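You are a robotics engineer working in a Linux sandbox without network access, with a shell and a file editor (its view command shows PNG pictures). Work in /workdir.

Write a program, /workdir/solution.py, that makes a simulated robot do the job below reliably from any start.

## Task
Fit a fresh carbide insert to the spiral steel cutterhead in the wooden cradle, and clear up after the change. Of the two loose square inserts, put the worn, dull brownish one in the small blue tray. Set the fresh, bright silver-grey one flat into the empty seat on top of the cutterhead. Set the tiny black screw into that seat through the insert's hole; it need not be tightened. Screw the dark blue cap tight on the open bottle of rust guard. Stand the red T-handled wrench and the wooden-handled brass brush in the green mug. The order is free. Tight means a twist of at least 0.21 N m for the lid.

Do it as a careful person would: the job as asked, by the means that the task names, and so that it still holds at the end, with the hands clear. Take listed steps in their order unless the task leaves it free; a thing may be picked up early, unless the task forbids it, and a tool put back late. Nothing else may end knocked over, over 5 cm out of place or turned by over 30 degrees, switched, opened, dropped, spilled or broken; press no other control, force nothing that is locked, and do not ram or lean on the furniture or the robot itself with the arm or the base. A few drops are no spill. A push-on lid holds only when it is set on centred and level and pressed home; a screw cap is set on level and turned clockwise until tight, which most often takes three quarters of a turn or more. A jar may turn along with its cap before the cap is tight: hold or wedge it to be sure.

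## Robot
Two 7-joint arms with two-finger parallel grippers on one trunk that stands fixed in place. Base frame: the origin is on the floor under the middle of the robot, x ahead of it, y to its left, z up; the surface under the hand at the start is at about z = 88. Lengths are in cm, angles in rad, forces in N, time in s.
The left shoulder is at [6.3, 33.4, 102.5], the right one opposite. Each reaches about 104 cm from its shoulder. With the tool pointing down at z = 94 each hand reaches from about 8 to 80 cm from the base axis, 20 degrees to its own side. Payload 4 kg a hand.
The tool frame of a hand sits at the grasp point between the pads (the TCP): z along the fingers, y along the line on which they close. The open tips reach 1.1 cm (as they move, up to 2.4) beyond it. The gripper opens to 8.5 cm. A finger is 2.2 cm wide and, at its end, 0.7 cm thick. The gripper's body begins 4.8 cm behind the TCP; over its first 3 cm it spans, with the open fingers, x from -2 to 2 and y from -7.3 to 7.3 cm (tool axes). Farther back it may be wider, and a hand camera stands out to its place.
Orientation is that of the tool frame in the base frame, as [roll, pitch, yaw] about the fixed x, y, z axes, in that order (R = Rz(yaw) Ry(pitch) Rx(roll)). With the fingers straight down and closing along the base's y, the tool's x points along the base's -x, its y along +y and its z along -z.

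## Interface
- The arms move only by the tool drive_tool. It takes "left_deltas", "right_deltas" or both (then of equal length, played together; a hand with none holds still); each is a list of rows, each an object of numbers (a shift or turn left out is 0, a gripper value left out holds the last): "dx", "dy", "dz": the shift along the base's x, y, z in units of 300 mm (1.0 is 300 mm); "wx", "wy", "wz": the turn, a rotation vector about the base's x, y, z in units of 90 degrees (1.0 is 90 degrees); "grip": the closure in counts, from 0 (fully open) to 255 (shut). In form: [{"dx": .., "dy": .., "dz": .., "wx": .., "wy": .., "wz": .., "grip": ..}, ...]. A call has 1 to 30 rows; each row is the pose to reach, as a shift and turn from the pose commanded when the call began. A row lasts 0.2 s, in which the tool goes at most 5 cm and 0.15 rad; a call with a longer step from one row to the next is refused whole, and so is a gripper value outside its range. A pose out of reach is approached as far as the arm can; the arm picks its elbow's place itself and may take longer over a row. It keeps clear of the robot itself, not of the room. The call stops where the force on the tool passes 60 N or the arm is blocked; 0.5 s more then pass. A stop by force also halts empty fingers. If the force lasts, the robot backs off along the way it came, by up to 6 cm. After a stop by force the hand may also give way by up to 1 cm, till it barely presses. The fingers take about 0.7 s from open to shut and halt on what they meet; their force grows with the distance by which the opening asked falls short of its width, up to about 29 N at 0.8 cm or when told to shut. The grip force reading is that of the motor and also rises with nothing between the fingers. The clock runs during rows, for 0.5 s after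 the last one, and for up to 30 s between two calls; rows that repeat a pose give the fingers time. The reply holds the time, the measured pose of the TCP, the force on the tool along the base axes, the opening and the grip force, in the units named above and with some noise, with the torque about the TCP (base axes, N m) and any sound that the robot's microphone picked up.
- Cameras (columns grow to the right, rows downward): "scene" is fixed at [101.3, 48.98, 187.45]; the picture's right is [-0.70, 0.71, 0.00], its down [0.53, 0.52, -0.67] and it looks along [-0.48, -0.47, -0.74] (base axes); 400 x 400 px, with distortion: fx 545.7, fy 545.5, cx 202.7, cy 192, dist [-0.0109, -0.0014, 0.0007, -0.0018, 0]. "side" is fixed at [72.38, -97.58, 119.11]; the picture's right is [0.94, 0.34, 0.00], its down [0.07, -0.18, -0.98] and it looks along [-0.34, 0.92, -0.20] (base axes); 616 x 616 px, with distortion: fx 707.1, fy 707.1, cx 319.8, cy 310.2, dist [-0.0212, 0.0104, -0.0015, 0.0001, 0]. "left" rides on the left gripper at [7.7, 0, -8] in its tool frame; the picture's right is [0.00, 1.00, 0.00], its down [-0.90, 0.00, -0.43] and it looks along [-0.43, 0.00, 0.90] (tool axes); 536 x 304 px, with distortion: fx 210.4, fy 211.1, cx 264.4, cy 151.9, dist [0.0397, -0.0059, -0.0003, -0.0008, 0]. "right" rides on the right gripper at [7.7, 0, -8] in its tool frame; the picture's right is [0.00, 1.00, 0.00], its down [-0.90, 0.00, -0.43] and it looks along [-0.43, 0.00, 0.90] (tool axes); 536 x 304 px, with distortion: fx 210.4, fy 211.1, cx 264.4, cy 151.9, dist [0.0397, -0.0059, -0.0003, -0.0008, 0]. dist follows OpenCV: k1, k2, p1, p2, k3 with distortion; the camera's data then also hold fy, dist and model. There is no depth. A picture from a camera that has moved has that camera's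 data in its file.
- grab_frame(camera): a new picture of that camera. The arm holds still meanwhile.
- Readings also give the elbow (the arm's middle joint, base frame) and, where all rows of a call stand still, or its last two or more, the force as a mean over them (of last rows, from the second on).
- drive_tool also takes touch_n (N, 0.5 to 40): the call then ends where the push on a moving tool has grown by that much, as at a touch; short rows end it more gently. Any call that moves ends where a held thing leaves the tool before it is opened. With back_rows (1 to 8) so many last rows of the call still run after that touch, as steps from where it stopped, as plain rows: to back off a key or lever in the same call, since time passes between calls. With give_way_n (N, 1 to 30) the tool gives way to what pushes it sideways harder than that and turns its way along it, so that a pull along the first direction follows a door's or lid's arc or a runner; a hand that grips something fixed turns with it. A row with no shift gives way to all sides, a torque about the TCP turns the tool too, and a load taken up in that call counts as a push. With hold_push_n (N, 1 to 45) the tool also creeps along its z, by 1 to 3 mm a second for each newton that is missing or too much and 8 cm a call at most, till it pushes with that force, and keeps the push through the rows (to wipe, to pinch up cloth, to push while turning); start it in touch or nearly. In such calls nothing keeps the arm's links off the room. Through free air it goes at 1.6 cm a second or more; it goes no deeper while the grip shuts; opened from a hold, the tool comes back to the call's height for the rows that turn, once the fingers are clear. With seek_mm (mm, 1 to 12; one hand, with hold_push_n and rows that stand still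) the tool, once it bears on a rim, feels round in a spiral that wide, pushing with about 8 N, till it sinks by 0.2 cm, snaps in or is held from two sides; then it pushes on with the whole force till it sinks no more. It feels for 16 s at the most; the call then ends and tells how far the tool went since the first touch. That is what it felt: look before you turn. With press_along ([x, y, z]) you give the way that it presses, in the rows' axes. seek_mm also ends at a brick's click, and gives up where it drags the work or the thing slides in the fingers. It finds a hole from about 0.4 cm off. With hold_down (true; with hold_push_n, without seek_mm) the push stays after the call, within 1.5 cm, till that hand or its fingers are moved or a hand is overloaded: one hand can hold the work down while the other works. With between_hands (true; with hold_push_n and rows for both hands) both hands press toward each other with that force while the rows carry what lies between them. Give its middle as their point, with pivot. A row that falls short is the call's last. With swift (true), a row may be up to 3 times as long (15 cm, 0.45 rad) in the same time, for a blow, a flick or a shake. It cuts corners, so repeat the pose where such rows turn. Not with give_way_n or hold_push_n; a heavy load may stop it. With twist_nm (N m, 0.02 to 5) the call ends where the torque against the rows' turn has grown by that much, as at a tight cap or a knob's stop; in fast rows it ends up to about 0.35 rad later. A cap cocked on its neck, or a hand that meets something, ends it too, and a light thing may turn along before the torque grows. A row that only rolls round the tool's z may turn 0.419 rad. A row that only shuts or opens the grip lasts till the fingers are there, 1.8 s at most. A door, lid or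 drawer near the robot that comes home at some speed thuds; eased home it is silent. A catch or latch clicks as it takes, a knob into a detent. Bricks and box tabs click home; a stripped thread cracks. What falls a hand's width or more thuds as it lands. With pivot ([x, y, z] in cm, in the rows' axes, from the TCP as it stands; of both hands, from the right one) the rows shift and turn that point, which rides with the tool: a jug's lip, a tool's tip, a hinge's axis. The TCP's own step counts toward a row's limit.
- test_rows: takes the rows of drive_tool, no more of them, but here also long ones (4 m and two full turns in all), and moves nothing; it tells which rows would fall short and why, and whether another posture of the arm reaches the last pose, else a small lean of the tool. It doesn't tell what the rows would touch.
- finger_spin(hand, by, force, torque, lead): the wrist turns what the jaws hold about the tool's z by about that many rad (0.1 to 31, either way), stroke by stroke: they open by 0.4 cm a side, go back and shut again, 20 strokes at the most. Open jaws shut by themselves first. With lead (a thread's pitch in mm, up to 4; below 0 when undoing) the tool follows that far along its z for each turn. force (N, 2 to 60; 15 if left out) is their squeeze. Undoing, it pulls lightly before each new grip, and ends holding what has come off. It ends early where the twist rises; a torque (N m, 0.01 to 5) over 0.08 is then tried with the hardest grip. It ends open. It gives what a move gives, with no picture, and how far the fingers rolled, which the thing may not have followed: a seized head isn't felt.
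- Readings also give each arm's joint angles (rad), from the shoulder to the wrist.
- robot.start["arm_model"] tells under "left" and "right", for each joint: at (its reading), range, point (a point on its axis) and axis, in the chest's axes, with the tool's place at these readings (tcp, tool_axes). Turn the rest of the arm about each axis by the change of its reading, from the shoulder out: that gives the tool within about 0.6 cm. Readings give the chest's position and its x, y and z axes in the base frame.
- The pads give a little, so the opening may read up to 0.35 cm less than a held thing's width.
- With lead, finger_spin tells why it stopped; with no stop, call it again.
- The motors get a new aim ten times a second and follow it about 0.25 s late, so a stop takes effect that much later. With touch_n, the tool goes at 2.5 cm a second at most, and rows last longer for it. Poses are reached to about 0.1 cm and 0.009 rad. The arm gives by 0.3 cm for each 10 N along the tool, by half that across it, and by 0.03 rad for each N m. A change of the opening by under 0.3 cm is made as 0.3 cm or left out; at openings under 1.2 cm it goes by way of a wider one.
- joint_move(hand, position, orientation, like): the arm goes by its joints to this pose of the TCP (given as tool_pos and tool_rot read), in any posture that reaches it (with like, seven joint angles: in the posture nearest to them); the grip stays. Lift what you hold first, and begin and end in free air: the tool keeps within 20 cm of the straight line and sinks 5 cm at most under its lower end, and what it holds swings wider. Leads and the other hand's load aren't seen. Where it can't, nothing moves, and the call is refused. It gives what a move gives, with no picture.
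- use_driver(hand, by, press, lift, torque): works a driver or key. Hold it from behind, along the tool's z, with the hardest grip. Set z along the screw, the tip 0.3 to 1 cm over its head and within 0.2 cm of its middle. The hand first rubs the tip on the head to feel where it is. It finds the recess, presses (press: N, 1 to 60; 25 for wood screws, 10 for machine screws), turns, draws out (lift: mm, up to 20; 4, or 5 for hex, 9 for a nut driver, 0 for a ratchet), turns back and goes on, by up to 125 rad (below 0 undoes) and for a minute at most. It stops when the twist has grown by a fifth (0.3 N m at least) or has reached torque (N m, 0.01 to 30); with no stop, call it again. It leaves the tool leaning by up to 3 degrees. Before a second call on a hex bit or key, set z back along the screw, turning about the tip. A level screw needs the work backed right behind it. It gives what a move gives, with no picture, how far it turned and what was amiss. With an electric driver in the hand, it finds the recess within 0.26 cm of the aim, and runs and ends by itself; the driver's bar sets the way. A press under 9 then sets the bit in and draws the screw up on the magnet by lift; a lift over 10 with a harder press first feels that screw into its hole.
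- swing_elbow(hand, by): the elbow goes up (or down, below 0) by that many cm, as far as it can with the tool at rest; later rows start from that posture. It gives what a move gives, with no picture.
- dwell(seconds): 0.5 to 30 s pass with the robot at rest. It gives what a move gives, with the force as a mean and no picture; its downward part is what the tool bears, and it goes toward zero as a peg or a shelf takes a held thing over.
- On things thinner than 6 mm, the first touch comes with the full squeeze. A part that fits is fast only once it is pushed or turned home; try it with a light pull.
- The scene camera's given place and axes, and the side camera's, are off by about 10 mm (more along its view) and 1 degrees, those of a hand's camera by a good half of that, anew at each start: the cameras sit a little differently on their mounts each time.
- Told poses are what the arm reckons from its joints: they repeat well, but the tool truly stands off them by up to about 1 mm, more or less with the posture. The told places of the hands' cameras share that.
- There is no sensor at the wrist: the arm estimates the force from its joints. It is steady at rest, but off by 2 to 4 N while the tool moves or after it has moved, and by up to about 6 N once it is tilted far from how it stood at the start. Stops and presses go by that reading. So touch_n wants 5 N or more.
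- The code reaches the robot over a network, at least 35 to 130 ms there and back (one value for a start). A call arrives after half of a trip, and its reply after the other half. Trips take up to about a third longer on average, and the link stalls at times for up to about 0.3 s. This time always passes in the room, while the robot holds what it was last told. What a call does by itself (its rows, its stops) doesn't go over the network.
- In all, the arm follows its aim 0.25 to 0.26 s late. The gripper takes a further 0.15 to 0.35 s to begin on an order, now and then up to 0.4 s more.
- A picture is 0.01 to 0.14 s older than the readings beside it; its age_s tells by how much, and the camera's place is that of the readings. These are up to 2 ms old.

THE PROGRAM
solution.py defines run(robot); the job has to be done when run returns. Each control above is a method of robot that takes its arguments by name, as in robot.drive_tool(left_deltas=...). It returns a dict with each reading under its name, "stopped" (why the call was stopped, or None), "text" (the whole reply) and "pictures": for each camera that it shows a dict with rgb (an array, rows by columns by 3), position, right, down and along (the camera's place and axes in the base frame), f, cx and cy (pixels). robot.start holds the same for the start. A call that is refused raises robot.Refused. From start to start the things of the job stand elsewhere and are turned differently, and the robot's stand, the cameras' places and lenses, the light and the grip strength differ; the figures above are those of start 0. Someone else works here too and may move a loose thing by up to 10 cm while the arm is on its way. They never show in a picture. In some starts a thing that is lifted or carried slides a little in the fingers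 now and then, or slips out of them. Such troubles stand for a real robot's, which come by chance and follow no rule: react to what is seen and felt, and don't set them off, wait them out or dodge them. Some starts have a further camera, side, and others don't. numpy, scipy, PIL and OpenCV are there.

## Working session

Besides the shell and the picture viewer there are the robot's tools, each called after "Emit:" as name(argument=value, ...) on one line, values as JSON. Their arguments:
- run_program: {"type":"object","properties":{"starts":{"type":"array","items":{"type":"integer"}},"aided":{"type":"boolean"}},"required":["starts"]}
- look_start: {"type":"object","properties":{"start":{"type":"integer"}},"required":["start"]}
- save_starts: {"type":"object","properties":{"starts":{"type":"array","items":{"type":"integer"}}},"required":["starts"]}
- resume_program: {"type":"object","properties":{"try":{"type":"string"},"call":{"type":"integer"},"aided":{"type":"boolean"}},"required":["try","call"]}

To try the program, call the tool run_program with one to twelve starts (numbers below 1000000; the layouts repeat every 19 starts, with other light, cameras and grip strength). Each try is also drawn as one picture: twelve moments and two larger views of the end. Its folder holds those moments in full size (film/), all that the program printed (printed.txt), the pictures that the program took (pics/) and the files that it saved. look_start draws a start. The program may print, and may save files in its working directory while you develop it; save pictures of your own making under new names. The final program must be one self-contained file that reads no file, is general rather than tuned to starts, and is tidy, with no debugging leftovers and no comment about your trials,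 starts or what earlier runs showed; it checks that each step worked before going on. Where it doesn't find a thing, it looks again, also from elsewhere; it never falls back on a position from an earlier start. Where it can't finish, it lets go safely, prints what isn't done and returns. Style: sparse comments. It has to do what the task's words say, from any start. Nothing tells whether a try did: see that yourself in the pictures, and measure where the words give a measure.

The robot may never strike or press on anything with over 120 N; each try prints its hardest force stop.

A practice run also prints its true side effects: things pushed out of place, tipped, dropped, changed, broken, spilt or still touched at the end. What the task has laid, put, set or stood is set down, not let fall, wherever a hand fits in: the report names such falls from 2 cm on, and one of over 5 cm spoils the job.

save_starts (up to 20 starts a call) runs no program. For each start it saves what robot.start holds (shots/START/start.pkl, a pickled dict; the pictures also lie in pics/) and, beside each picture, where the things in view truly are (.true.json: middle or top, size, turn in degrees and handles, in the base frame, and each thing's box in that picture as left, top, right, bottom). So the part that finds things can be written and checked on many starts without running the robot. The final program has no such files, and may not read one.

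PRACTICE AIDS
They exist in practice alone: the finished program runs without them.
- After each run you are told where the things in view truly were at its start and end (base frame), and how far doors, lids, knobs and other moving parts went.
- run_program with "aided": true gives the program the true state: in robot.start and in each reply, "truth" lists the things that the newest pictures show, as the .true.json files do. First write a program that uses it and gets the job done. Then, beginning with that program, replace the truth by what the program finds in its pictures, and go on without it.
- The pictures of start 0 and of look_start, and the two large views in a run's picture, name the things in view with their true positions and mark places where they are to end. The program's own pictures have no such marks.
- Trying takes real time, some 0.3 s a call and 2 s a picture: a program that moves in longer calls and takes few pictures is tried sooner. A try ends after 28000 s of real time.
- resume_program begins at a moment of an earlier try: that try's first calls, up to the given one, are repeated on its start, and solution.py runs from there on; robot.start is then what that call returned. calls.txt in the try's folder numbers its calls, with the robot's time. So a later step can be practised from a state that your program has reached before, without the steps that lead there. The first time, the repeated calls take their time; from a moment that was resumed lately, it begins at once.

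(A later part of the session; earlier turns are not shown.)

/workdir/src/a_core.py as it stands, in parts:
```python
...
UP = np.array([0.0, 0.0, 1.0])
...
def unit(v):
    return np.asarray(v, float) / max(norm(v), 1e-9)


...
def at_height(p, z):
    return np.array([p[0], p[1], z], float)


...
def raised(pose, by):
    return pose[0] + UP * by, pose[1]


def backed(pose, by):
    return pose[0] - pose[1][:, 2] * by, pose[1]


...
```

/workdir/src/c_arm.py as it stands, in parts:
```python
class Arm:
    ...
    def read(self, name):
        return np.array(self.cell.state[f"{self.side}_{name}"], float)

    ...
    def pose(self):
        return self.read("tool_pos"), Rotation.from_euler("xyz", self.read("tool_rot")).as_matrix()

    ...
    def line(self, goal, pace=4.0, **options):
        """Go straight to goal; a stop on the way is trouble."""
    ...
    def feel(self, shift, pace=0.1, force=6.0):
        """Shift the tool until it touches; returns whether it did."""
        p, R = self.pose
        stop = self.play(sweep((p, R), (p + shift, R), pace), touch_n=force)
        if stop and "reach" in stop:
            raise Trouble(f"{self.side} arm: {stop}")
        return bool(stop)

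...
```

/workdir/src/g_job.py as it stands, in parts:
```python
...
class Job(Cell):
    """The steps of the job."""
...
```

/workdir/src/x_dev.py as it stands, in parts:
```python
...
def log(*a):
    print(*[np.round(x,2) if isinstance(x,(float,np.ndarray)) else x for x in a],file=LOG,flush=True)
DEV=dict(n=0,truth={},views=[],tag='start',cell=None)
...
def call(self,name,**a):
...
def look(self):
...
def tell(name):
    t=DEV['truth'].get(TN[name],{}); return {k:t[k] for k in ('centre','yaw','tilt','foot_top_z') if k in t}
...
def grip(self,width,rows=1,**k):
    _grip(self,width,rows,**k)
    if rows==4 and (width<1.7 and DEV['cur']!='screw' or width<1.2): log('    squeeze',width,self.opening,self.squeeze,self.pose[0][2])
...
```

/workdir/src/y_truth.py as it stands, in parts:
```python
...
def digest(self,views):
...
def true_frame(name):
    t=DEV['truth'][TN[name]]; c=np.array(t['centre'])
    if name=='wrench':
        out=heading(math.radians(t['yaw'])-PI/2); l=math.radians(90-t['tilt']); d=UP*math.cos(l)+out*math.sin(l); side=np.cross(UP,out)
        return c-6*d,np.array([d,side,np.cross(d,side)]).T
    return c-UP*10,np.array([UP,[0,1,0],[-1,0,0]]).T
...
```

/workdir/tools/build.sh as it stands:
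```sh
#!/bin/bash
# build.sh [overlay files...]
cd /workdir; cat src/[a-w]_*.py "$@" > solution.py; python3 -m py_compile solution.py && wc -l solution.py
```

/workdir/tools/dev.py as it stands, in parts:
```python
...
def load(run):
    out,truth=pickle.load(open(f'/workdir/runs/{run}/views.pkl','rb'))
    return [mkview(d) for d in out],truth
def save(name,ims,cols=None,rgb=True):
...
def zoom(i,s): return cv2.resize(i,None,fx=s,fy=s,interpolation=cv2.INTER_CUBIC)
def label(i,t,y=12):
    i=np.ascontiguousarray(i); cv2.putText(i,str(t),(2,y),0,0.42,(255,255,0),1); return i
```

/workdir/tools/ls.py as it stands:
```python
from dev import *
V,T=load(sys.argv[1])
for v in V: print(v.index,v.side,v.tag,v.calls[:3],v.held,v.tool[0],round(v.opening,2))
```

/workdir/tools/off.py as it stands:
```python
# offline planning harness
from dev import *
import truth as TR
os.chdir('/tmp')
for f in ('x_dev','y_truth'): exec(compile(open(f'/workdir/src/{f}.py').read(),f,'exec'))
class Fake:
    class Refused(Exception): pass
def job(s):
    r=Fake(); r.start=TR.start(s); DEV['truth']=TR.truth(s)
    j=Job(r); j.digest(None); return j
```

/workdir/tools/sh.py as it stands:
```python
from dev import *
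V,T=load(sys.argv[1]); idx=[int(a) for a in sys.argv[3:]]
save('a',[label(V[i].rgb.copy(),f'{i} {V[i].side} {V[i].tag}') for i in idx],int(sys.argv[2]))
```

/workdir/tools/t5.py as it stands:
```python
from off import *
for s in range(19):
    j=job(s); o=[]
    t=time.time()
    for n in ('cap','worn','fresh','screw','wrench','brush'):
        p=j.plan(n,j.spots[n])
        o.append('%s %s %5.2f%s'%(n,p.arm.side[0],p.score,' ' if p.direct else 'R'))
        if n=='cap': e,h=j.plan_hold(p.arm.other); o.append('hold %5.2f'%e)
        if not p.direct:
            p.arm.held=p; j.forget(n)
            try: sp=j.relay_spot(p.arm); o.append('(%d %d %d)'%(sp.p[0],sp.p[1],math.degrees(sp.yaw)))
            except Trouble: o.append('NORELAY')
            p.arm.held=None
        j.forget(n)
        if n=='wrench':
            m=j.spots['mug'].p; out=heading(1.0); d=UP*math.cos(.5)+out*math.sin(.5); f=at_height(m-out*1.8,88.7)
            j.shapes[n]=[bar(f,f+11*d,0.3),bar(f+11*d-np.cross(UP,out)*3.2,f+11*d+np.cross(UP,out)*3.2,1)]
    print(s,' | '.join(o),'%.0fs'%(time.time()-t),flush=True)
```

```bash
cd /workdir/tools; sed -i 's/math.cos(.5)+out\*math.sin(.5); f=at_height(m-out\*1.8,88.7)/math.cos(.19)+out*math.sin(.19); f=at_height(m+out*1.45,88.7)/' t5.py; python3 t5.py | awk -F'|' '{print $NF}' | tr '\n' ' '; cd ..; tools/build.sh src/x_dev.py src/y_truth.py
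```

```text
 brush l  0.74  2s  brush l  0.50  2s  brush l  0.72  4s  brush l  0.44  2s  brush l  0.26  4s  brush l  0.11  3s  brush l  0.30  2s  brush l  0.39  4s  brush l  0.74  2s  brush l  0.59  4s  brush l  0.04  2s  brush l  0.28  2s  brush l  0.33  2s  brush l  0.36  4s  brush l  0.60  2s  brush l  0.51  4s  brush l  0.47  2s  brush l  0.42  4s  brush l  0.52  4s 1226 solution.py
```

Emit:
run_program(starts=[10,11,12], aided=true)

```text
start 10: the program ran to its end; ended at 586 s after 321 calls; force stops 0; side effects: none; picture: runs/022_start10/film.png
truly, at the start (base frame, cm): worn carbide insert middle [21.6, 8.5, 88.1], turned 54.0 degrees; insert tray middle [36.6, -14.5, 88.8], turned -20.0 degrees; carbide insert middle [25.7, 6.1, 88.1], turned 17.0 degrees; top insert seat top [47.9, 12.0, 95.2], turned -108.0 degrees; insert screw middle [27.6, 14.7, 88.4], turned 175.0 degrees; rust guard bottle middle [25.1, -8.3, 96.1], turned -158.0 degrees; star wrench middle [60.0, -13.4, 88.9], turned 13.0 degrees; mug top [25.4, 41.4, 88.7], turned -8.0 degrees; brass brush middle [56.1, 11.9, 88.9], turned -87.0 degrees; helical cutterhead middle [47.9, 13.0, 92.3], turned -90.0 degrees; polishing block middle [48.4, -21.0, 89.6], turned -5.0 degrees; cutterhead cradle middle [47.9, 12.0, 90.3], turned -90.0 degrees; lid middle [25.0, -20.0, 88.8], turned -90.0 degrees; walnut panel middle [50.9, -34.0, 88.9], turned -90.0 degrees; waterstone middle [47.4, 41.0, 89.8], turned -90.0 degrees; mug middle [27.2, 41.2, 92.7], turned -8.0 degrees
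truly, at the end (base frame, cm): worn carbide insert middle [36.6, -14.5, 88.5], turned -20.0 degrees; insert tray middle [36.6, -14.5, 88.8], turned -20.0 degrees; carbide insert middle [47.9, 12.0, 95.4], turned 72.0 degrees; top insert seat top [47.9, 12.0, 95.2], turned -108.0 degrees; insert screw middle [47.9, 12.0, 95.6], turned -175.0 degrees; rust guard bottle middle [25.0, -8.3, 96.1], turned -157.0 degrees; star wrench middle [26.1, 41.9, 95.1], turned -168.0 degrees; mug top [25.4, 41.4, 88.7], turned -9.0 degrees; brass brush middle [55.6, 11.9, 88.9], turned -89.0 degrees; wax tin lid middle [40.4, -60.0, 91.6], turned -90.0 degrees; beech blank middle [27.4, -58.0, 90.0], turned -85.0 degrees; mug middle [27.1, 41.2, 92.7], turned -9.0 degrees; wax tin middle [40.4, -60.0, 89.9], turned -90.0 degrees; sanding block middle [48.4, -50.0, 89.5], turned -5.0 degrees; wooden mallet middle [39.4, -76.0, 91.0], turned 2.0 degrees; waterstone middle [47.4, 41.0, 89.8], turned -90.0 degrees
the worn slipped out
the left arm finds no way there
the left arm finds no way there
the left arm finds no way there
not done: brush

start 11: the program ran to its end; ended at 541 s after 280 calls; force stops 0; side effects: none; picture: runs/022_start11/film.png
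truly, at the start (base frame, cm): worn carbide insert middle [39.8, -5.7, 88.1], turned -79.0 degrees; insert tray middle [59.5, -6.9, 88.8], turned 148.0 degrees; carbide insert middle [41.0, -9.5, 88.1], turned 176.0 degrees; top insert seat top [47.9, 17.0, 95.2], turned -108.0 degrees; insert screw middle [48.4, -4.0, 88.4], turned 1.0 degrees; rust guard bottle middle [27.4, -37.8, 96.1], turned -112.0 degrees; star wrench middle [76.7, -12.3, 88.9], turned -73.0 degrees; mug top [32.2, 33.7, 88.7], turned -110.0 degrees; brass brush middle [56.1, 16.9, 88.9], turned -87.0 degrees; helical cutterhead middle [47.9, 18.0, 92.3], turned -90.0 degrees; polishing block middle [48.4, -16.0, 89.6], turned -5.0 degrees; walnut panel middle [50.9, -29.0, 88.9], turned -90.0 degrees; cutterhead cradle middle [47.9, 17.0, 90.3], turned -90.0 degrees; lid middle [25.0, -15.0, 88.8], turned -90.0 degrees; mug middle [31.6, 32.0, 92.7], turned -110.0 degrees; sanding block middle [48.4, -45.0, 89.5], turned -5.0 degrees
truly, at the end (base frame, cm): worn carbide insert middle [59.5, -6.9, 88.5], turned -77.0 degrees; insert tray middle [59.5, -6.9, 88.8], turned 148.0 degrees; carbide insert middle [48.0, 17.1, 95.4], turned 162.0 degrees; top insert seat top [47.9, 17.0, 95.2], turned -108.0 degrees; insert screw middle [47.9, 17.0, 95.6], turned -55.0 degrees; rust guard bottle middle [27.6, -37.8, 96.1], turned -108.0 degrees; star wrench middle [34.7, 34.4, 94.6], turned 146.0 degrees; mug top [32.5, 33.7, 88.7], turned -105.0 degrees; brass brush middle [31.0, 32.3, 98.6], turned 34.0 degrees; lid middle [27.6, -37.8, 103.8], turned -41.0 degrees; wax tin lid middle [40.4, -55.0, 91.6], turned -90.0 degrees; beech blank middle [27.4, -53.0, 90.0], turned -85.0 degrees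; wax tin middle [40.4, -55.0, 89.9], turned -90.0 degrees; wooden mallet middle [39.4, -71.0, 91.0], turned 2.0 degrees; waterstone middle [47.4, 46.0, 89.8], turned -90.0 degrees; mug middle [32.1, 32.0, 92.7], turned -105.0 degrees
no way to stand the brush in the mug
all done

start 12: the program ran to its end; ended at 443 s after 233 calls; force stops 0; side effects: none; picture: runs/022_start12/film.png
truly, at the start (base frame, cm): worn carbide insert middle [26.7, -10.4, 88.1], turned 45.0 degrees; insert tray middle [43.4, -29.2, 88.8], turned -123.0 degrees; carbide insert middle [50.5, -8.4, 88.1], turned 64.0 degrees; top insert seat top [52.9, 12.0, 95.2], turned -108.0 degrees; insert screw middle [42.9, -14.9, 88.4], turned 164.0 degrees; rust guard bottle middle [41.9, -41.7, 96.1], turned 177.0 degrees; star wrench middle [78.1, -21.3, 88.9], turned -91.0 degrees; mug top [30.1, 26.3, 88.7], turned 41.0 degrees; brass brush middle [61.1, 11.9, 88.9], turned -87.0 degrees; helical cutterhead middle [52.9, 13.0, 92.3], turned -90.0 degrees; cutterhead cradle middle [52.9, 12.0, 90.3], turned -90.0 degrees; lid middle [30.0, -20.0, 88.8], turned -90.0 degrees; polishing block middle [53.4, -21.0, 89.6], turned -5.0 degrees; walnut panel middle [55.9, -34.0, 88.9], turned -90.0 degrees; mug middle [31.5, 27.5, 92.7], turned 41.0 degrees; bench dog middle [69.2, 0.9, 89.1], turned 5.0 degrees
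truly, at the end (base frame, cm): worn carbide insert middle [41.7, -22.3, 88.5], turned -122.0 degrees; insert tray middle [41.7, -22.4, 88.8], turned -122.0 degrees; carbide insert middle [53.0, 12.0, 95.4], turned 72.0 degrees; top insert seat top [52.9, 12.0, 95.2], turned -108.0 degrees; insert screw middle [52.9, 12.0, 95.6], turned 160.0 degrees; rust guard bottle middle [41.9, -41.7, 96.1], turned 178.0 degrees; star wrench middle [29.1, 28.9, 94.7], turned -157.0 degrees; mug top [29.9, 26.4, 88.7], turned 38.0 degrees; brass brush middle [29.8, 26.0, 98.7], turned -6.0 degrees; lid middle [41.9, -41.7, 103.9], turned 91.0 degrees; beech blank middle [32.4, -58.0, 90.0], turned -85.0 degrees; wax tin lid middle [45.4, -60.0, 91.6], turned -90.0 degrees; wax tin middle [45.4, -60.0, 89.9], turned -90.0 degrees; sanding block middle [53.4, -50.0, 89.5], turned -5.0 degrees; wooden mallet middle [44.4, -76.0, 91.0], turned 2.0 degrees; beeswax puck middle [56.4, -62.0, 89.1], turned -90.0 degrees
the wrench slipped out
all done
```

```bash
cd /workdir; cat tools/lg.sh; grep -v "squeeze \|^   # .*touch" runs/022_start10/log.txt | cut -c1-190 | sed -n '1,140p'
```

```text
#!/bin/bash
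# lg.sh RUN : short logs
for d in /workdir/runs/$1*; do echo "## $(basename $d)"; grep -E "${2:-TROUBLE|moved|result|REFUSED|route merit|Error|left the tool|finger_spin|relay|search|reach|^end|passed|blocked}" $d/log.txt | sed "s/'centre': //; s/'foot_top_z'/z/; s/'//g" | cut -c1-${3:-170}; done
  reset right [-0.19  0.21  0.02  1.   -0.01  1.94  0.01]
  reset left [-0.24  0.21 -0.05  0.99  0.01  1.94 -0.01]
== step cap #34 t 66.8
  plan cap left 1.32 True [ 25.  -20.   90.4] yaw 45 lean 0 cpu 0.45
  in hand cap [-0.02  0.02  1.87] tilt 0 open 2.93 21.2
  took left #45 t 88.3 [ 25.   -19.97  93.37] F [ 0.4  1.  -1.3] open 2.93 21.2
  hold [25.1 -8.3 95. ] yaw 135 lean 66
  holding right #54 t 106.7 [25.11 -8.31 95.  ] F [ 0.9 -1.2  2. ] open 5.68 21.8
  in hand cap [0.01 0.04 1.87] tilt 0 open 2.93 21.8
  feel True left #60 t 112.1 [ 25.06  -8.42 106.91] F [-0.7  1.6  2. ] open 2.93 21.7
   # 61 finger_spin 137.0 ['fingers rolled: 7.994', 'strokes: 3']
   # 62 finger_spin 163.1 ['fingers rolled: 1.815', 'strokes: 3', 'stopped: the twist at the wrist rose to the torque asked for']
   result cap {'centre': [25.0, -8.3, 103.9], 'yaw': 55.0, 'tilt': 0, 'foot_top_z': [103.1, 104.7]}
== step worn #67 t 169.9
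  plan worn right 1.55 True [22.9 18.3 90.4] yaw 56 lean 0 cpu 0.34
  feel True right #81 t 194.2 [22.89 18.32 90.4 ] F [-0.6 -1.8  0.1] open 2.28 0.4
   # 83 drive_tool 198.2 ['stopped in row 4 (right hand): the held thing left the tool; the commanded pose is now the measured one']
  squeezed right #95 t 218.6 [22.86 18.49 90.65] F [ 1.2 -0.5  5.3] open 1.27 0.1
  in hand worn [-0.   -0.62  5.02] tilt 0 open 1.25 0.1
  TROUBLE in take the worn slipped out
== step worn #99 t 223.3
  search worn {'centre': [22.5, 18.5, 88.1], 'yaw': 56.0, 'tilt': 0, 'foot_top_z': [88.0, 88.2]}
  plan worn right 1.55 True [22.5 18.5 90.4] yaw 56 lean 0 cpu 0.16
  feel True right #109 t 231.2 [22.54 18.53 90.4 ] F [-1.2 -3.   0.5] open 2.24 0.1
   # 115 drive_tool 243.4 ['stopped in row 4 (right hand): the held thing left the tool; the commanded pose is now the measured one']
  squeezed right #119 t 249.6 [22.72 18.44 90.42] F [-2.4 -2.5  5.6] open 1.48 9.7
  in hand worn [-0.1  -0.    2.26] tilt 0 open 1.48 10.5
  took right #121 t 251.6 [22.46 18.59 93.06] F [ 1.2 -1.5  1.7] open 1.48 10.5
  in hand worn [ 0.   -0.02  2.26] tilt 0 open 1.48 9.8
  feel True right #126 t 259.8 [ 36.61 -14.48  90.83] F [ 1.9 -0.4  1.1] open 1.48 10.1
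   result worn {'centre': [36.6, -14.5, 88.5], 'yaw': -20.0, 'tilt': 0, 'foot_top_z': [88.4, 88.6]}
== step fresh #129 t 262.8
  plan fresh right 1.54 True [25.7  6.1 90.4] yaw 17 lean 0 cpu 0.12
  feel True right #138 t 274.9 [25.7   6.17 90.39] F [ 0.1 -1.8  0.9] open 2.24 0.1
  squeezed right #152 t 298.9 [25.76  6.09 90.41] F [ 2.  -2.1  3.7] open 1.48 8.0
  in hand fresh [0.05 0.01 2.29] tilt 1 open 1.48 21.8
  took right #154 t 300.8 [25.65  6.09 93.19] F [ 1.  -2.3 -0.3] open 1.48 21.8
  in hand fresh [-0.04  0.    2.23] tilt 1 open 1.48 21.9
  in hand fresh [0.05 0.01 2.28] tilt 1 open 1.48 21.7
  feel True right #163 t 312.1 [47.98 11.96 97.81] F [ 0.1 -1.4 -1.1] open 1.48 21.6
   result fresh {'centre': [48.0, 11.9, 95.4], 'yaw': 72.0, 'tilt': 0, 'foot_top_z': [95.2, 95.5]}
== step screw #168 t 318.6
  plan screw right 1.54 True [27.6 14.7 90.4] yaw 62 lean 0 cpu 0.28
  squeezed right #176 t 329.1 [27.58 14.68 90.65] F [ 0.3 -2.2  0.2] open 0.92 1.7
  in hand screw [-0.01  0.06  2.23] tilt 0 open 0.92 1.4
  took right #178 t 331.1 [27.65 14.73 93.43] F [ 0.  -1.5 -0.4] open 0.92 1.4
  in hand screw [-0.01  0.    2.24] tilt 0 open 0.92 1.1
  in hand screw [ 0.02 -0.    2.33] tilt 0 open 0.92 2.0
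  feel True right #187 t 341.7 [47.94 12.   97.9 ] F [1.4 0.  0.9] open 0.92 1.8
   result screw {'centre': [47.9, 12.0, 95.6], 'yaw': -175.0, 'tilt': 0, 'foot_top_z': [95.2, 96.0]}
== step wrench #190 t 344.9
  plan wrench right 1.03 True [ 60.4 -16.4  90.9] yaw -75 lean 33 cpu 0.2
  in hand wrench off [ 0.03 -0.04  0.06] tilt 1 open 0.56
  took right #199 t 359.1 [ 60.46 -16.46  93.87] F [ 0.5 -2.3 -0.1] open 0.56 20.0
  in hand wrench off [ 0.03 -0.04  0.06] tilt 1 open 0.56
  reset left [-0.16  0.21  0.06  1.   -0.01  1.94  0.02]
  in hand wrench off [ 0.01 -0.04 -0.13] tilt 63 open 0.52
  feel True right #208 t 378.9 [25.72 41.56 97.78] F [-0.5 -0.9  1.5] open 0.52 19.6
   in mug wrench {'centre': [25.5, 41.5, 94.6], 'yaw': 162.0, 'tilt': 50, 'foot_top_z': [89.3, 99.9]} mug [25.35 41.46 97.5 ]
  feel True left #223 t 411.8 [ 26.36  44.71 101.3 ] F [0.2 1.2 0. ] open 2.04 21.6
   in mug wrench {'centre': [25.4, 42.1, 95.0], 'yaw': 178.0, 'tilt': 58, 'foot_top_z': [88.4, 101.7]} mug [25.35 41.46 97.5 ]
  feel True left #238 t 438.9 [ 25.5   44.97 101.32] F [-0.3  0.   1.2] open 1.96 21.7
   !! moved mug [27.3, 41.4, 92.9] -> [27.1, 41.2, 92.7] yaw -9.0 -9.0 tilt 0
  reset left [-0.19  0.21  0.01  1.   -0.    1.94  0.  ]
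   in mug wrench {'centre': [26.0, 41.8, 95.0], 'yaw': -177.0, 'tilt': 52, 'foot_top_z': [88.8, 101.2]} mug [25.35 41.46 97.5 ]
  feel True left #255 t 465.7 [ 25.14  44.83 101.46] F [-1.2  0.6  1. ] open 2.0 21.1
  reset left [-0.24  0.21 -0.05  0.99  0.01  1.94 -0.01]
   in mug wrench {'centre': [26.1, 41.9, 95.1], 'yaw': -168.0, 'tilt': 50, 'foot_top_z': [89.0, 101.1]} mug [25.35 41.46 97.5 ]
   result wrench {'centre': [26.1, 41.9, 95.1], 'yaw': -168.0, 'tilt': 50, 'foot_top_z': [89.0, 101.1]}
== step brush #265 t 480.0
  plan brush left 0.02 True [55.5 16.4 90.9] yaw -87 lean 11 cpu 2.5
  in hand brush off [-0.    0.07 -0.03] tilt 79 open 1.2
  took left #275 t 498.3 [55.5  16.37 93.89] F [-1.   1.6 -2.6] open 1.2 21.5
  in hand brush off [-0.    0.07 -0.03] tilt 79 open 1.2
  route merit left -0.38 [55.5 16.4 93.9] yaw -87 lean 11 -> [ 23.1  37.7 115.4] yaw -100 lean 93
   # 277 drive_tool 502.2 ['left hand out of reach, approached as far as the arm can: row 9 (row 9: joint 6 at its end (1 is at the shoulder); short by 2.3 cm and 0.0 rad)']
  reset left [-0.17  0.21  0.06  1.   -0.02  1.94  0.02]
  route merit left -1.92 [ 43.3  40.6 124. ] yaw 11 lean 0 -> [ 23.1  37.7 115.4] yaw -100 lean 93
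  feel True left #282 t 516.2 [55.53 16.33 91.03] F [0.3 1.4 1.3] open 1.2 21.8
== step brush #284 t 519.4
  plan brush left 0.02 True [55.3 16.4 90.9] yaw -87 lean 11 cpu 2.46
  in hand brush off [-0.01 -0.03 -0.02] tilt 79 open 1.2
  took left #293 t 529.7 [55.3  16.36 93.93] F [ 0.7  1.1 -2.6] open 1.2 22.1
  in hand brush off [-0.01 -0.03 -0.02] tilt 79 open 1.2
  route merit left -1.21 [55.3 16.4 93.9] yaw -87 lean 12 -> [ 23.1  37.7 115.4] yaw -100 lean 93
   # 295 drive_tool 532.9 ['left hand out of reach, approached as far as the arm can: row 9 (row 9: joint 6 at its end (1 is at the shoulder); short by 1.9 cm and 0.0 rad)']
  reset left [-0.19  0.21  0.03  1.   -0.01  1.94  0.01]
  route merit left -2.04 [ 43.2  40.6 124. ] yaw 11 lean 0 -> [ 23.1  37.7 115.4] yaw -100 lean 93
  feel True left #300 t 546.7 [55.4  16.34 91.  ] F [-0.8  1.1  0. ] open 1.2 22.0
== step brush #302 t 550.1
  plan brush left 0.02 True [55.3 16.4 90.9] yaw -88 lean 11 cpu 2.15
  in hand brush off [ 0.02  0.08 -0.05] tilt 78 open 1.2
  took left #311 t 560.2 [55.28 16.31 93.92] F [-0.3 -0.2 -1.2] open 1.2 22.0
  in hand brush off [ 0.02  0.08 -0.05] tilt 78 open 1.2
  route merit left -1.28 [55.3 16.3 93.9] yaw -88 lean 11 -> [ 23.1  37.6 115.3] yaw -100 lean 93
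   # 313 drive_tool 563.4 ['left hand out of reach, approached as far as the arm can: row 9 (row 9: joint 6 at its end (1 is at the shoulder); short by 1.9 cm and 0.0 rad)']
  reset left [-0.17  0.21  0.05  0.99 -0.01  1.94  0.02]
  route merit left -1.96 [ 43.3  40.6 124. ] yaw 11 lean 0 -> [ 23.1  37.6 115.3] yaw -100 lean 93
  feel True left #318 t 577.4 [55.29 16.42 91.08] F [-0.8  1.6  1.4] open 1.2 22.0
end # 321 t 585.6 cpu 14.22 views 77
```

```bash
cd /workdir; for s in 11 12; do echo "--- $s"; sed -n '/== step wrench/,$p' runs/022_start$s/log.txt | grep -v "squeeze \|^   # .*touch"  | cut -c1-190; done
```

```text
--- 11
== step wrench #143 t 274.5
  plan wrench right 1.03 True [ 73.9 -13.1  90.7] yaw 17 lean 32 cpu 0.14
  in hand wrench off [-0.04 -0.07  0.04] tilt 1 open 0.53
  took right #153 t 291.8 [ 73.96 -13.12  93.68] F [-2.6 -0.4 -0.7] open 0.53 26.4
  in hand wrench off [-0.04 -0.07  0.04] tilt 1 open 0.53
  in hand wrench off [-0.07  0.06  0.07] tilt 66 open 0.53
  feel True right #161 t 313.0 [32.49 34.01 97.8 ] F [-1.3  0.   1.5] open 0.53 26.1
   in mug wrench {'centre': [32.3, 33.8, 94.7], 'yaw': 135.0, 'tilt': 50, 'foot_top_z': [89.4, 99.9]} mug [32.24 33.76 97.5 ]
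  feel True left #176 t 347.0 [ 34.65  36.16 101.52] F [0.6 0.  0.7] open 2.05 27.7
  reset left [-0.2   0.21  0.    0.99  0.    1.94  0.  ]
   in mug wrench {'centre': [32.9, 34.0, 94.9], 'yaw': 140.0, 'tilt': 46, 'foot_top_z': [89.8, 99.9]} mug [32.24 33.76 97.5 ]
  feel True left #193 t 381.2 [ 34.44  36.32 101.52] F [ 0.7 -1.   0.7] open 2.05 28.0
   in mug wrench {'centre': [34.1, 35.8, 94.7], 'yaw': 140.0, 'tilt': 78, 'foot_top_z': [88.6, 100.9]} mug [32.24 33.76 97.5 ]
   result wrench {'centre': [34.1, 35.8, 94.7], 'yaw': 140.0, 'tilt': 78, 'foot_top_z': [88.6, 100.9]}
== step brush #201 t 392.3
  reset left [-0.23  0.21 -0.04  0.99  0.01  1.94 -0.01]
  plan brush left 0.25 True [55.5 22.  91. ] yaw -85 lean 21 cpu 2.4
  in hand brush off [-0.03 -0.01  0.04] tilt 80 open 1.2
  took left #212 t 414.6 [55.53 22.05 94.08] F [ 0.4 -0.1 -3.2] open 1.2 28.0
  in hand brush off [-0.03 -0.01  0.04] tilt 80 open 1.2
  route merit left -0.85 [55.5 22.  94.1] yaw -86 lean 21 -> [ 30.8  34.4 116.2] yaw 122 lean 71
  reset left [-0.22  0.21 -0.02  0.99  0.    1.94  0.  ]
  in hand brush off [-0.36  0.1   0.81] tilt 87 open 1.2
   !! moved star wrench [34.1, 35.8, 94.7] -> [34.3, 35.5, 94.7] yaw 140.0 140.0 tilt 78
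  feel True left #221 t 437.6 [ 31.06  34.43 112.52] F [0.1 0.5 0.3] open 1.2 27.7
  in hand brush off [-0.34  0.05  0.78] tilt 87 open 1.2
  in hand brush off [-0.4   0.1   0.84] tilt 87 open 1.2
   !! moved star wrench [34.3, 35.5, 94.7] -> [33.3, 33.3, 95.0] yaw 140.0 148.0 tilt 63
  feel True left #229 t 445.2 [ 31.15  34.37 112.51] F [-0.3  1.1  0.5] open 1.2 27.6
  in hand brush off [-0.33  0.12  0.85] tilt 87 open 1.2
  in hand brush off [-0.36  0.02  0.85] tilt 87 open 1.2
  feel True left #237 t 452.7 [ 31.09  34.44 112.71] F [ 0.5  1.2 -0.5] open 1.2 27.5
  in hand brush off [-0.18  0.07  0.89] tilt 87 open 1.2
  in hand brush off [-0.19  0.06  0.87] tilt 87 open 1.2
  feel True left #245 t 460.2 [ 31.06  34.49 112.7 ] F [-0.6  0.5  1.5] open 1.2 27.8
  feel True left #251 t 477.2 [55.6  22.03 91.33] F [0.2 0.8 1.8] open 1.2 27.9
== step brush #253 t 480.6
  plan brush left 0.27 True [55.4 21.7 91. ] yaw -85 lean 21 cpu 2.38
  in hand brush off [0.01 0.09 0.03] tilt 79 open 1.2
  took left #263 t 496.4 [55.42 21.77 93.95] F [ 0.6  0.4 -1.8] open 1.2 27.9
  in hand brush off [0.01 0.09 0.03] tilt 79 open 1.2
  route merit left -1.21 [55.4 21.8 94. ] yaw -86 lean 20 -> [ 31.1  34.5 116.2] yaw 122 lean 71
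  reset left [-0.16  0.2   0.07  1.   -0.02  1.94  0.02]
  in hand brush off [-0.02  0.05 -0.03] tilt 87 open 1.2
   !! moved star wrench [33.3, 33.3, 95.0] -> [34.7, 34.4, 94.6] yaw 146.0 146.0 tilt 73
  feel True left #272 t 523.4 [ 31.01  34.54 103.92] F [0.6 1.6 1.6] open 1.2 27.7
   in mug brush {'centre': [31.0, 32.3, 98.6], 'yaw': 34.0, 'tilt': 82, 'foot_top_z': [88.5, 108.7]} mug [32.58 33.81 97.5 ]
   result brush {'centre': [31.0, 32.3, 98.6], 'yaw': 34.0, 'tilt': 82, 'foot_top_z': [88.5, 108.7]}
end # 280 t 541.3 cpu 12.09 views 79
--- 12
== step wrench #145 t 277.1
  plan wrench right 1.04 True [ 75.2 -21.2  90.7] yaw -1 lean 32 cpu 0.15
  in hand wrench off [-0.08  0.01  0.07] tilt 0 open 0.52
  took right #155 t 294.3 [ 75.22 -21.24  93.66] F [-0.4 -0.2  0.8] open 0.52 27.0
  in hand wrench off [-0.08  0.01  0.07] tilt 0 open 0.52
   # 157 drive_tool 297.5 ['heard: thud', 'stopped in row 12 (right hand): the held thing left the tool; the commanded pose is now the measured one']
  in hand wrench off [ 3.99  5.68 12.74] tilt 1 open 0.0
== step wrench #160 t 300.4
  search wrench {'centre': [69.4, -6.9, 88.9], 'yaw': -95.0, 'tilt': 1, 'foot_top_z': [87.8, 90.0]}
  plan wrench right 1.04 True [66.5 -6.6 90.7] yaw -5 lean 32 cpu 0.21
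  in hand wrench off [ 0.02 -0.02  0.04] tilt 1 open 0.52
  took right #172 t 310.5 [66.57 -6.66 93.68] F [ 1.5 -1.   0.8] open 0.52 26.6
  in hand wrench off [ 0.02 -0.02  0.04] tilt 1 open 0.52
  in hand wrench off [ 0.07  0.03 -0.02] tilt 61 open 0.52
  feel True right #179 t 328.4 [29.96 26.61 97.68] F [-0.1  0.5 -1. ] open 0.52 27.1
   in mug wrench {'centre': [30.1, 26.3, 94.6], 'yaw': -157.0, 'tilt': 51, 'foot_top_z': [89.3, 99.9]} mug [30.09 26.27 97.5 ]
  feel True left #194 t 357.2 [ 28.81  29.32 101.44] F [ 0.3 -0.9  1.5] open 2.04 28.6
  route merit left -4.83 [ 27.4  24.6 110.2] yaw 30 lean 9 -> [ 25.   17.4 105.7] yaw 60 lean 46
  reset left [-0.22  0.21 -0.02  1.    0.    1.94  0.  ]
   in mug wrench {'centre': [29.1, 28.9, 94.7], 'yaw': -157.0, 'tilt': 80, 'foot_top_z': [88.5, 100.9]} mug [30.09 26.27 97.5 ]
   result wrench {'centre': [29.1, 28.9, 94.7], 'yaw': -157.0, 'tilt': 80, 'foot_top_z': [88.5, 100.9]}
== step brush #204 t 371.6
  plan brush left 0.31 True [60.5 17.  91. ] yaw -85 lean 21 cpu 2.43
  in hand brush off [ 0.   -0.   -0.06] tilt 80 open 1.2
  took left #214 t 390.0 [60.5  17.03 94.01] F [ 1.9  1.9 -1.5] open 1.2 28.9
  in hand brush off [ 0.   -0.   -0.06] tilt 80 open 1.2
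  in hand brush off [-0.04  0.04 -0.1 ] tilt 90 open 1.2
  feel True left #223 t 415.2 [ 30.16  27.23 103.97] F [ 2.   2.1 -0.8] open 1.2 28.7
  reset right [-0.17  0.2   0.05  1.   -0.01  1.93  0.01]
   in mug brush {'centre': [29.8, 26.0, 98.7], 'yaw': -6.0, 'tilt': 90, 'foot_top_z': [88.7, 108.7]} mug [29.83 26.35 97.5 ]
   result brush {'centre': [29.8, 26.0, 98.7], 'yaw': -6.0, 'tilt': 90, 'foot_top_z': [88.7, 108.7]}
end # 233 t 442.8 cpu 8.09 views 70
```

```bash
cd /workdir; python3 tools/ls.py 022_start10 | sed -n '46,70p'; grep -A22 "plan worn" runs/022_start10/log.txt | cut -c1-150 | head -44
```

```text
45 right hand screw ['in_hand', 'check_load', 'take'] screw [27.65 14.73 93.43] 0.92
46 right sight seat ['sight', 'hover', 'fill_seat'] screw [ 47.95  11.91 101.3 ] 0.92
47 right hand screw ['in_hand', 'check_load', 'fill_seat'] screw [ 43.11  13.61 101.34] 0.92
48 right sight seat ['sight', 'fill_seat', 'g'] screw [48.01 11.98 99.43] 0.92
49 right hand screw ['in_hand', 'check_load', 'fill_seat'] screw [48.01 11.98 99.43] 0.92
50 right confirm screw ['confirm', 'fill_seat', 'g'] None [ 47.94  11.95 100.84] 1.53
51 right sight wrench ['sight', 'approach', 'g'] None [ 60.42 -18.12  95.83] 2.04
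52 right sight wrench ['sight', 'approach', 'g'] None [ 60.37 -17.56  92.63] 2.04
53 right hand wrench ['in_hand', 'check_load', 'take'] wrench [ 60.46 -16.46  93.87] 0.56
54 right hand wrench ['in_hand', 'check_load', 'stand'] wrench [ 60.46 -16.46  93.87] 0.56
55 left sight mug ['sight', 'stand', 'stow'] None [ 14.    47.95 110.97] 4.96
56 right hand wrench ['in_hand', 'check_load', 'stand'] wrench [ 25.63  41.47 110.  ] 0.52
57 right mug wrench ['in_mug', 'stow', 'g'] None [ 25.52  34.56 108.8 ] 1.4
58 right mug wrench ['in_mug', 'stow', 'g'] None [ 25.38  31.16 105.73] 1.4
59 left mug wrench ['in_mug', 'stow', 'g'] None [ 28.11  39.87 110.23] 3.6
60 left mug wrench ['in_mug', 'stow', 'g'] None [ 25.43  31.23 105.71] 3.6
61 left mug wrench ['in_mug', 'stow', 'g'] None [ 22.14  41.37 110.24] 3.64
62 left mug wrench ['in_mug', 'stow', 'g'] None [ 16.41  46.59 105.76] 3.64
63 left mug wrench ['in_mug', 'stow', 'g'] None [ 22.15  41.36 110.27] 3.56
64 left mug wrench ['in_mug', 'stow', 'g'] None [ 16.42  46.54 105.68] 3.56
65 left sight brush ['sight', 'approach', 'g'] None [56.14 16.41 96.35] 2.28
66 left sight brush ['sight', 'approach', 'g'] None [55.89 16.43 92.93] 2.28
67 left hand brush ['in_hand', 'check_load', 'take'] brush [55.5  16.37 93.89] 1.2
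68 left hand brush ['in_hand', 'check_load', 'stand'] brush [55.5  16.37 93.89] 1.2
69 left sight brush ['sight', 'approach', 'g'] None [56.06 16.35 96.39] 2.32
  plan worn right 1.55 True [22.9 18.3 90.4] yaw 56 lean 0 cpu 0.34
   # 81 drive_tool 194.2 ['stopped in row 12 (right hand): touch']
  feel True right #81 t 194.2 [22.89 18.32 90.4 ] F [-0.6 -1.8  0.1] open 2.28 0.4
   # 83 drive_tool 198.2 ['stopped in row 4 (right hand): the held thing left the tool; the commanded pose is now the measured one']
    squeeze 1.42 1.36 0.1 90.67
    squeeze 1.4 1.4 0.4 90.68
    squeeze 1.38 1.4 0.4 90.65
    squeeze 1.36 1.4 0.8 90.66
    squeeze 1.34 1.32 0.3 90.65
    squeeze 1.32 1.32 0.5 90.63
    squeeze 1.3 1.27 0.1 90.65
  squeezed right #95 t 218.6 [22.86 18.49 90.65] F [ 1.2 -0.5  5.3] open 1.27 0.1
  in hand worn [-0.   -0.62  5.02] tilt 0 open 1.25 0.1
  TROUBLE in take the worn slipped out
== step worn #99 t 223.3
  search worn {'centre': [22.5, 18.5, 88.1], 'yaw': 56.0, 'tilt': 0, 'foot_top_z': [88.0, 88.2]}
  plan worn right 1.55 True [22.5 18.5 90.4] yaw 56 lean 0 cpu 0.16
   # 109 drive_tool 231.2 ['stopped in row 11 (right hand): touch']
  feel True right #109 t 231.2 [22.54 18.53 90.4 ] F [-1.2 -3.   0.5] open 2.24 0.1
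    squeeze 1.42 1.48 22.1 90.41
    squeeze 1.44 1.48 18.7 90.4
   # 115 drive_tool 243.4 ['stopped in row 4 (right hand): the held thing left the tool; the commanded pose is now the measured one']
    squeeze 1.46 1.48 1.1 90.41
    squeeze 1.44 1.48 1.5 90.42
    squeeze 1.42 1.48 9.7 90.42
  squeezed right #119 t 249.6 [22.72 18.44 90.42] F [-2.4 -2.5  5.6] open 1.48 9.7
  in hand worn [-0.1  -0.    2.26] tilt 0 open 1.48 10.5
  took right #121 t 251.6 [22.46 18.59 93.06] F [ 1.2 -1.5  1.7] open 1.48 10.5
  in hand worn [ 0.   -0.02  2.26] tilt 0 open 1.48 9.8
   # 126 drive_tool 259.8 ['stopped in row 10 (right hand): touch']
  feel True right #126 t 259.8 [ 36.61 -14.48  90.83] F [ 1.9 -0.4  1.1] open 1.48 10.1
   result worn {'centre': [36.6, -14.5, 88.5], 'yaw': -20.0, 'tilt': 0, 'foot_top_z': [88.4, 88.6]}
== step fresh #129 t 262.8
  plan fresh right 1.54 True [25.7  6.1 90.4] yaw 17 lean 0 cpu 0.12
   # 138 drive_tool 274.9 ['stopped in row 9 (right hand): touch']
  feel True right #138 t 274.9 [25.7   6.17 90.39] F [ 0.1 -1.8  0.9] open 2.24 0.1
    squeeze 1.42 1.48 0.7 90.44
    squeeze 1.4 1.48 2.0 90.43
    squeeze 1.38 1.48 2.1 90.43
```

```bash
cd /workdir; python3 tools/sh.py 022_start10 3 55 56 57 58 59 60 61 62 63 64 67 47
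```

```text
(no output)
```

View /workdir/view/a.png

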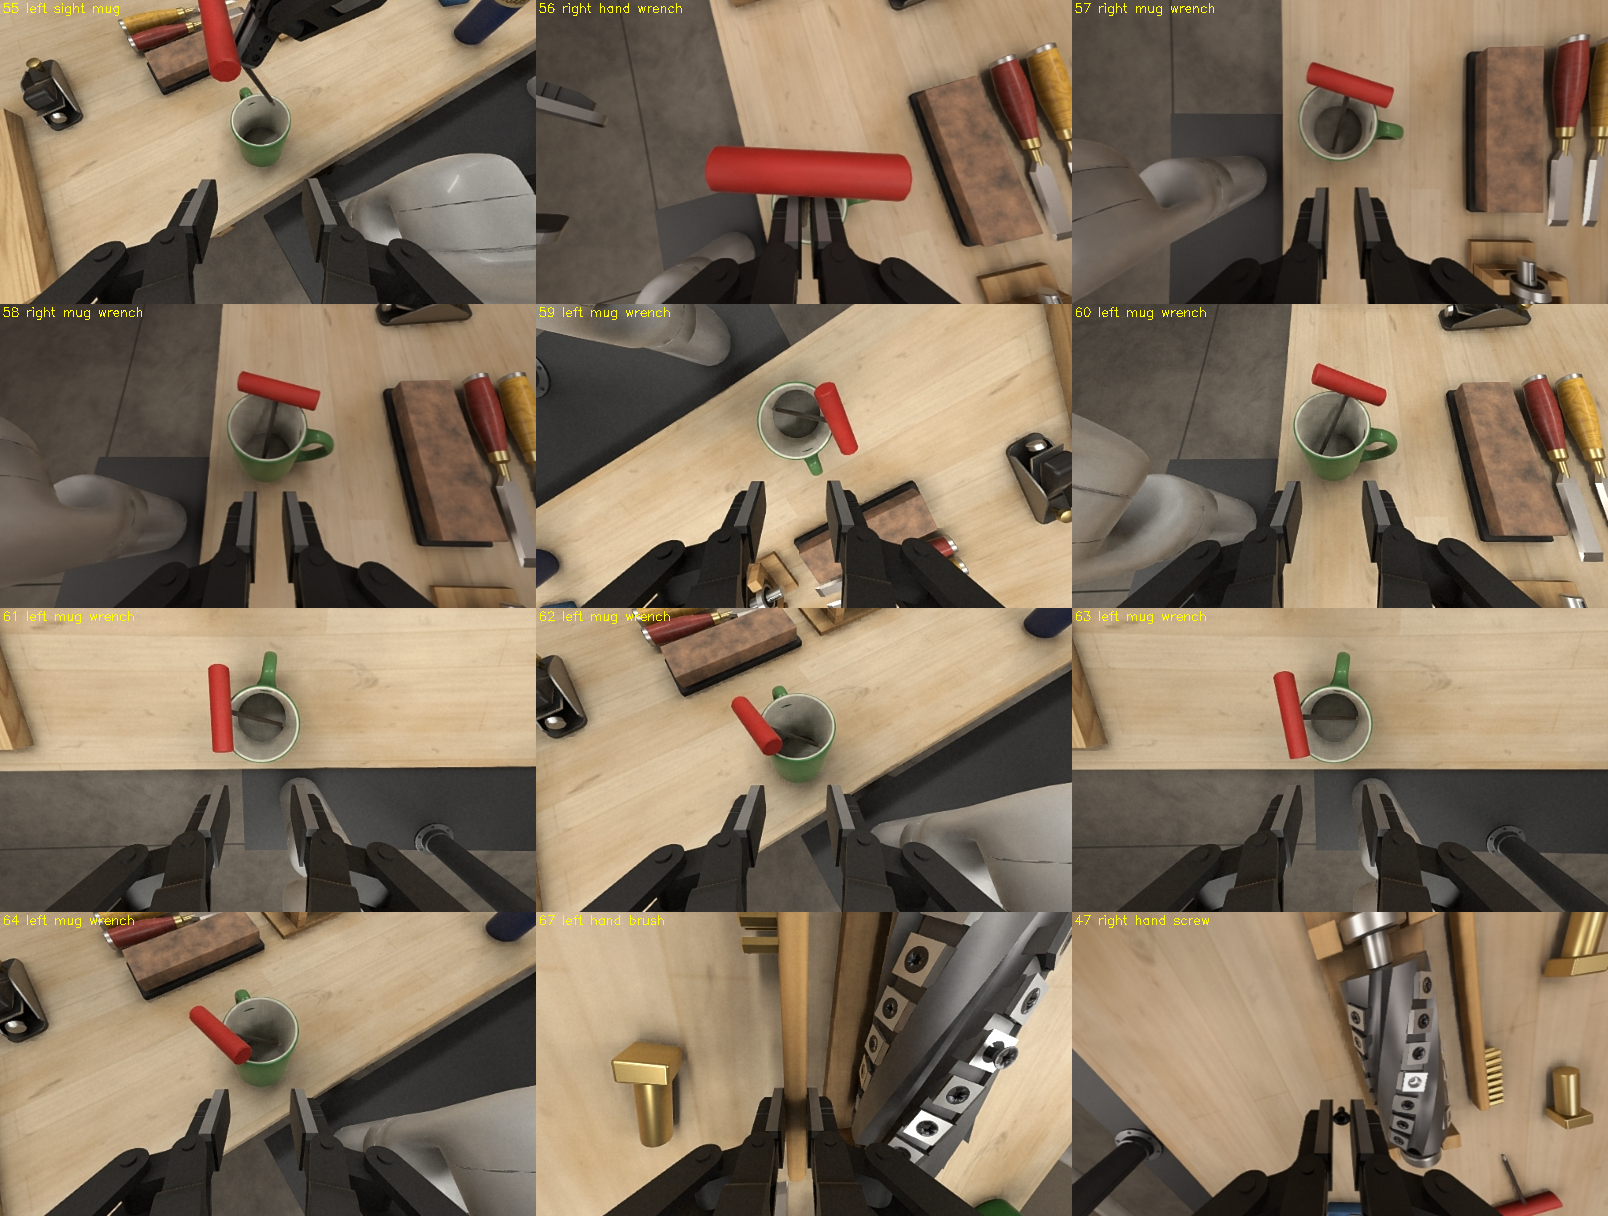

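```bash
cd /workdir; sed -n '175,184p' runs/022_start12/calls.txt | cut -c1-200; cat > src/z_exp.py <<'E'
def resumed(robot):
    start=dict(robot.start)
    start['pictures']={s:robot.grab_frame(camera=s)['pictures'][s] for s in ('left','right')}
    r=robot.dwell(seconds=0.5); start.update({k:v for k,v in r.items() if k!='pictures'})
    class W:
        Refused=robot.Refused
        def __getattr__(s,k): return getattr(robot,k)
    w=W(); w.start=start
    j=Job(w); j.call('grab_frame',camera='scene')
    for a in j.arms: a.look()
    j.digest(None); return j
def _run(robot):
    j=resumed(robot); DEV['cur']='wrench'
    a,b=j.arms; m=j.spots['mug'].p
    def show(tag):
        DEV['tag']=tag; b.look(); t=DEV['truth']['star wrench']; f=true_frame('wrench'); out=unit(at_height(f[1][:,0],0)); h=f[0]+11*f[1][:,0]
        log(tag,tell('wrench'),'tip',float((f[0]-m)@out),f[0][2],'handle',float((h-m)@out),h[2],a.pose[0],a.read('ft_force'))
    show('start')
    a.line(raised(a.pose,-10),2); show('down')
    a.feel(-UP*3); show('touch')
    a.line(raised(a.pose,0.15),0.5); show('eased')
    a.grip(0.9,3); show('open 0.9')
    a.grip(1.4,3); show('open 1.4')
    p=a.pose
    for d in (1,2,3,4,7):
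        a.line(backed(p,d),0.7); show('back %d'%d)
    j.call('dwell',seconds=10); show('later')
E
tools/build.sh src/x_dev.py src/y_truth.py src/z_exp.py
```

```text
175 320.9 s drive_tool
176 321.0 s grab_frame
177 321.1 s grab_frame
178 322.1 s drive_tool
179 328.4 s drive_tool
180 329.8 s drive_tool
181 332.3 s drive_tool
182 338.9 s drive_tool
183 339.9 s drive_tool
184 341.4 s drive_tool
1253 solution.py
```

Emit:
resume_program(try="022_start12", call=178, aided=true)

```text
start 12: the program ran to its end; ended at 353 s after 29 calls; force stops 0; side effects: none; picture: runs/023_start12/film.png
truly, at the start (base frame, cm): worn carbide insert middle [26.7, -10.4, 88.1], turned 45.0 degrees; insert tray middle [43.4, -29.2, 88.8], turned -123.0 degrees; carbide insert middle [50.5, -8.4, 88.1], turned 64.0 degrees; top insert seat top [52.9, 12.0, 95.2], turned -108.0 degrees; insert screw middle [42.9, -14.9, 88.4], turned 164.0 degrees; rust guard bottle middle [41.9, -41.7, 96.1], turned 177.0 degrees; star wrench middle [78.1, -21.3, 88.9], turned -91.0 degrees; mug top [30.1, 26.3, 88.7], turned 41.0 degrees; brass brush middle [61.1, 11.9, 88.9], turned -87.0 degrees; helical cutterhead middle [52.9, 13.0, 92.3], turned -90.0 degrees; cutterhead cradle middle [52.9, 12.0, 90.3], turned -90.0 degrees; lid middle [30.0, -20.0, 88.8], turned -90.0 degrees; polishing block middle [53.4, -21.0, 89.6], turned -5.0 degrees; walnut panel middle [55.9, -34.0, 88.9], turned -90.0 degrees; mug middle [31.5, 27.5, 92.7], turned 41.0 degrees; bench dog middle [69.2, 0.9, 89.1], turned 5.0 degrees
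truly, at the end (base frame, cm): worn carbide insert middle [41.7, -22.3, 88.5], turned -122.0 degrees; insert tray middle [41.7, -22.4, 88.8], turned -122.0 degrees; carbide insert middle [53.0, 12.0, 95.4], turned 72.0 degrees; top insert seat top [52.9, 12.0, 95.2], turned -108.0 degrees; insert screw middle [52.9, 12.0, 95.6], turned 160.0 degrees; rust guard bottle middle [41.9, -41.7, 96.1], turned 178.0 degrees; star wrench middle [30.1, 26.3, 94.6], turned -158.0 degrees; mug top [30.1, 26.3, 88.7], turned 41.0 degrees; brass brush middle [61.1, 11.9, 88.9], turned -87.0 degrees; mug middle [31.5, 27.5, 92.7], turned 41.0 degrees; helical cutterhead middle [52.9, 13.0, 92.3], turned -90.0 degrees; cutterhead cradle middle [52.9, 12.0, 90.3], turned -90.0 degrees; waterstone middle [52.4, 41.0, 89.8], turned -90.0 degrees; bench chisel middle [60.9, 40.4, 89.1], turned 180.0 degrees; bench dog middle [68.4, 16.9, 89.1], turned -10.0 degrees; bench chisel middle [65.5, 40.4, 89.1], turned 178.0 degrees
```

```bash
cd /workdir; cut -c1-230 runs/023_start12/log.txt; cd tools; python3 -c "
from dev import *
V,T=load('023_start12')
V=[v for v in V if v.side=='left'][1:]
save('a',[label(zoom(v.rgb[20:200,170:370],2),v.tag) for v in V],4)"
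```

```text
start {'centre': [29.9, 26.8, 105.9], 'yaw': -158.0, 'tilt': 62, 'foot_top_z': [100.1, 111.7]} tip -2.26 100.6 handle 2.91 110.31 [ 29.98  26.52 109.28] [ 0.4  1.5 -1.1]
down {'centre': [29.9, 26.8, 95.9], 'yaw': -158.0, 'tilt': 62, 'foot_top_z': [90.2, 101.7]} tip -2.26 90.6 handle 2.91 100.31 [29.98 26.5  99.28] [0.3 1.5 0.7]
   # 7 drive_tool 331.2 ['stopped in row 24 (right hand): touch']
  feel True right #7 t 331.2 [29.9  26.6  97.65] F [1.5 2.2 1. ] open 0.52 26.9
touch {'centre': [29.9, 26.8, 94.3], 'yaw': -158.0, 'tilt': 60, 'foot_top_z': [88.6, 100.0]} tip -2.44 89.1 handle 3.06 98.63 [29.9  26.6  97.65] [1.5 2.2 1. ]
eased {'centre': [29.9, 26.7, 94.5], 'yaw': -158.0, 'tilt': 59, 'foot_top_z': [88.8, 100.2]} tip -2.62 89.36 handle 3.04 98.79 [30.02 26.5  97.74] [-0.5  2.5  0. ]
open 0.9 {'centre': [30.1, 26.3, 94.6], 'yaw': -158.0, 'tilt': 51, 'foot_top_z': [89.2, 99.9]} tip -3.76 89.94 handle 3.17 98.49 [30.03 26.5  97.77] [-0.5  2.5  0.5]
open 1.4 {'centre': [30.1, 26.3, 94.6], 'yaw': -158.0, 'tilt': 51, 'foot_top_z': [89.2, 99.9]} tip -3.76 89.94 handle 3.17 98.49 [30.03 26.5  97.76] [-0.4  2.5  0.4]
back 1 {'centre': [30.1, 26.3, 94.6], 'yaw': -158.0, 'tilt': 51, 'foot_top_z': [89.2, 99.9]} tip -3.76 89.94 handle 3.17 98.49 [30.22 26.03 98.69] [-1.   3.1 -1.1]
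back 2 {'centre': [30.1, 26.3, 94.6], 'yaw': -158.0, 'tilt': 51, 'foot_top_z': [89.2, 99.9]} tip -3.76 89.94 handle 3.17 98.49 [30.45 25.48 99.34] [-1.   1.   0.9]
back 3 {'centre': [30.1, 26.3, 94.6], 'yaw': -158.0, 'tilt': 51, 'foot_top_z': [89.2, 99.9]} tip -3.76 89.94 handle 3.17 98.49 [ 30.61  25.04 100.32] [ 0.3  2.1 -0.1]
back 4 {'centre': [30.1, 26.3, 94.6], 'yaw': -158.0, 'tilt': 51, 'foot_top_z': [89.2, 99.9]} tip -3.76 89.94 handle 3.17 98.49 [ 30.84  24.48 101.13] [ 0.9  0.5 -0.2]
back 7 {'centre': [30.1, 26.3, 94.6], 'yaw': -158.0, 'tilt': 51, 'foot_top_z': [89.2, 99.9]} tip -3.76 89.94 handle 3.17 98.49 [ 31.49  23.01 103.63] [-0.1  1.6 -0.9]
later {'centre': [30.1, 26.3, 94.6], 'yaw': -158.0, 'tilt': 51, 'foot_top_z': [89.2, 99.9]} tip -3.76 89.94 handle 3.17 98.49 [ 31.47  23.01 103.61] [-0.2  1.5 -1. ]
end # 26 t 353.3 cpu 0.88 views 14
```

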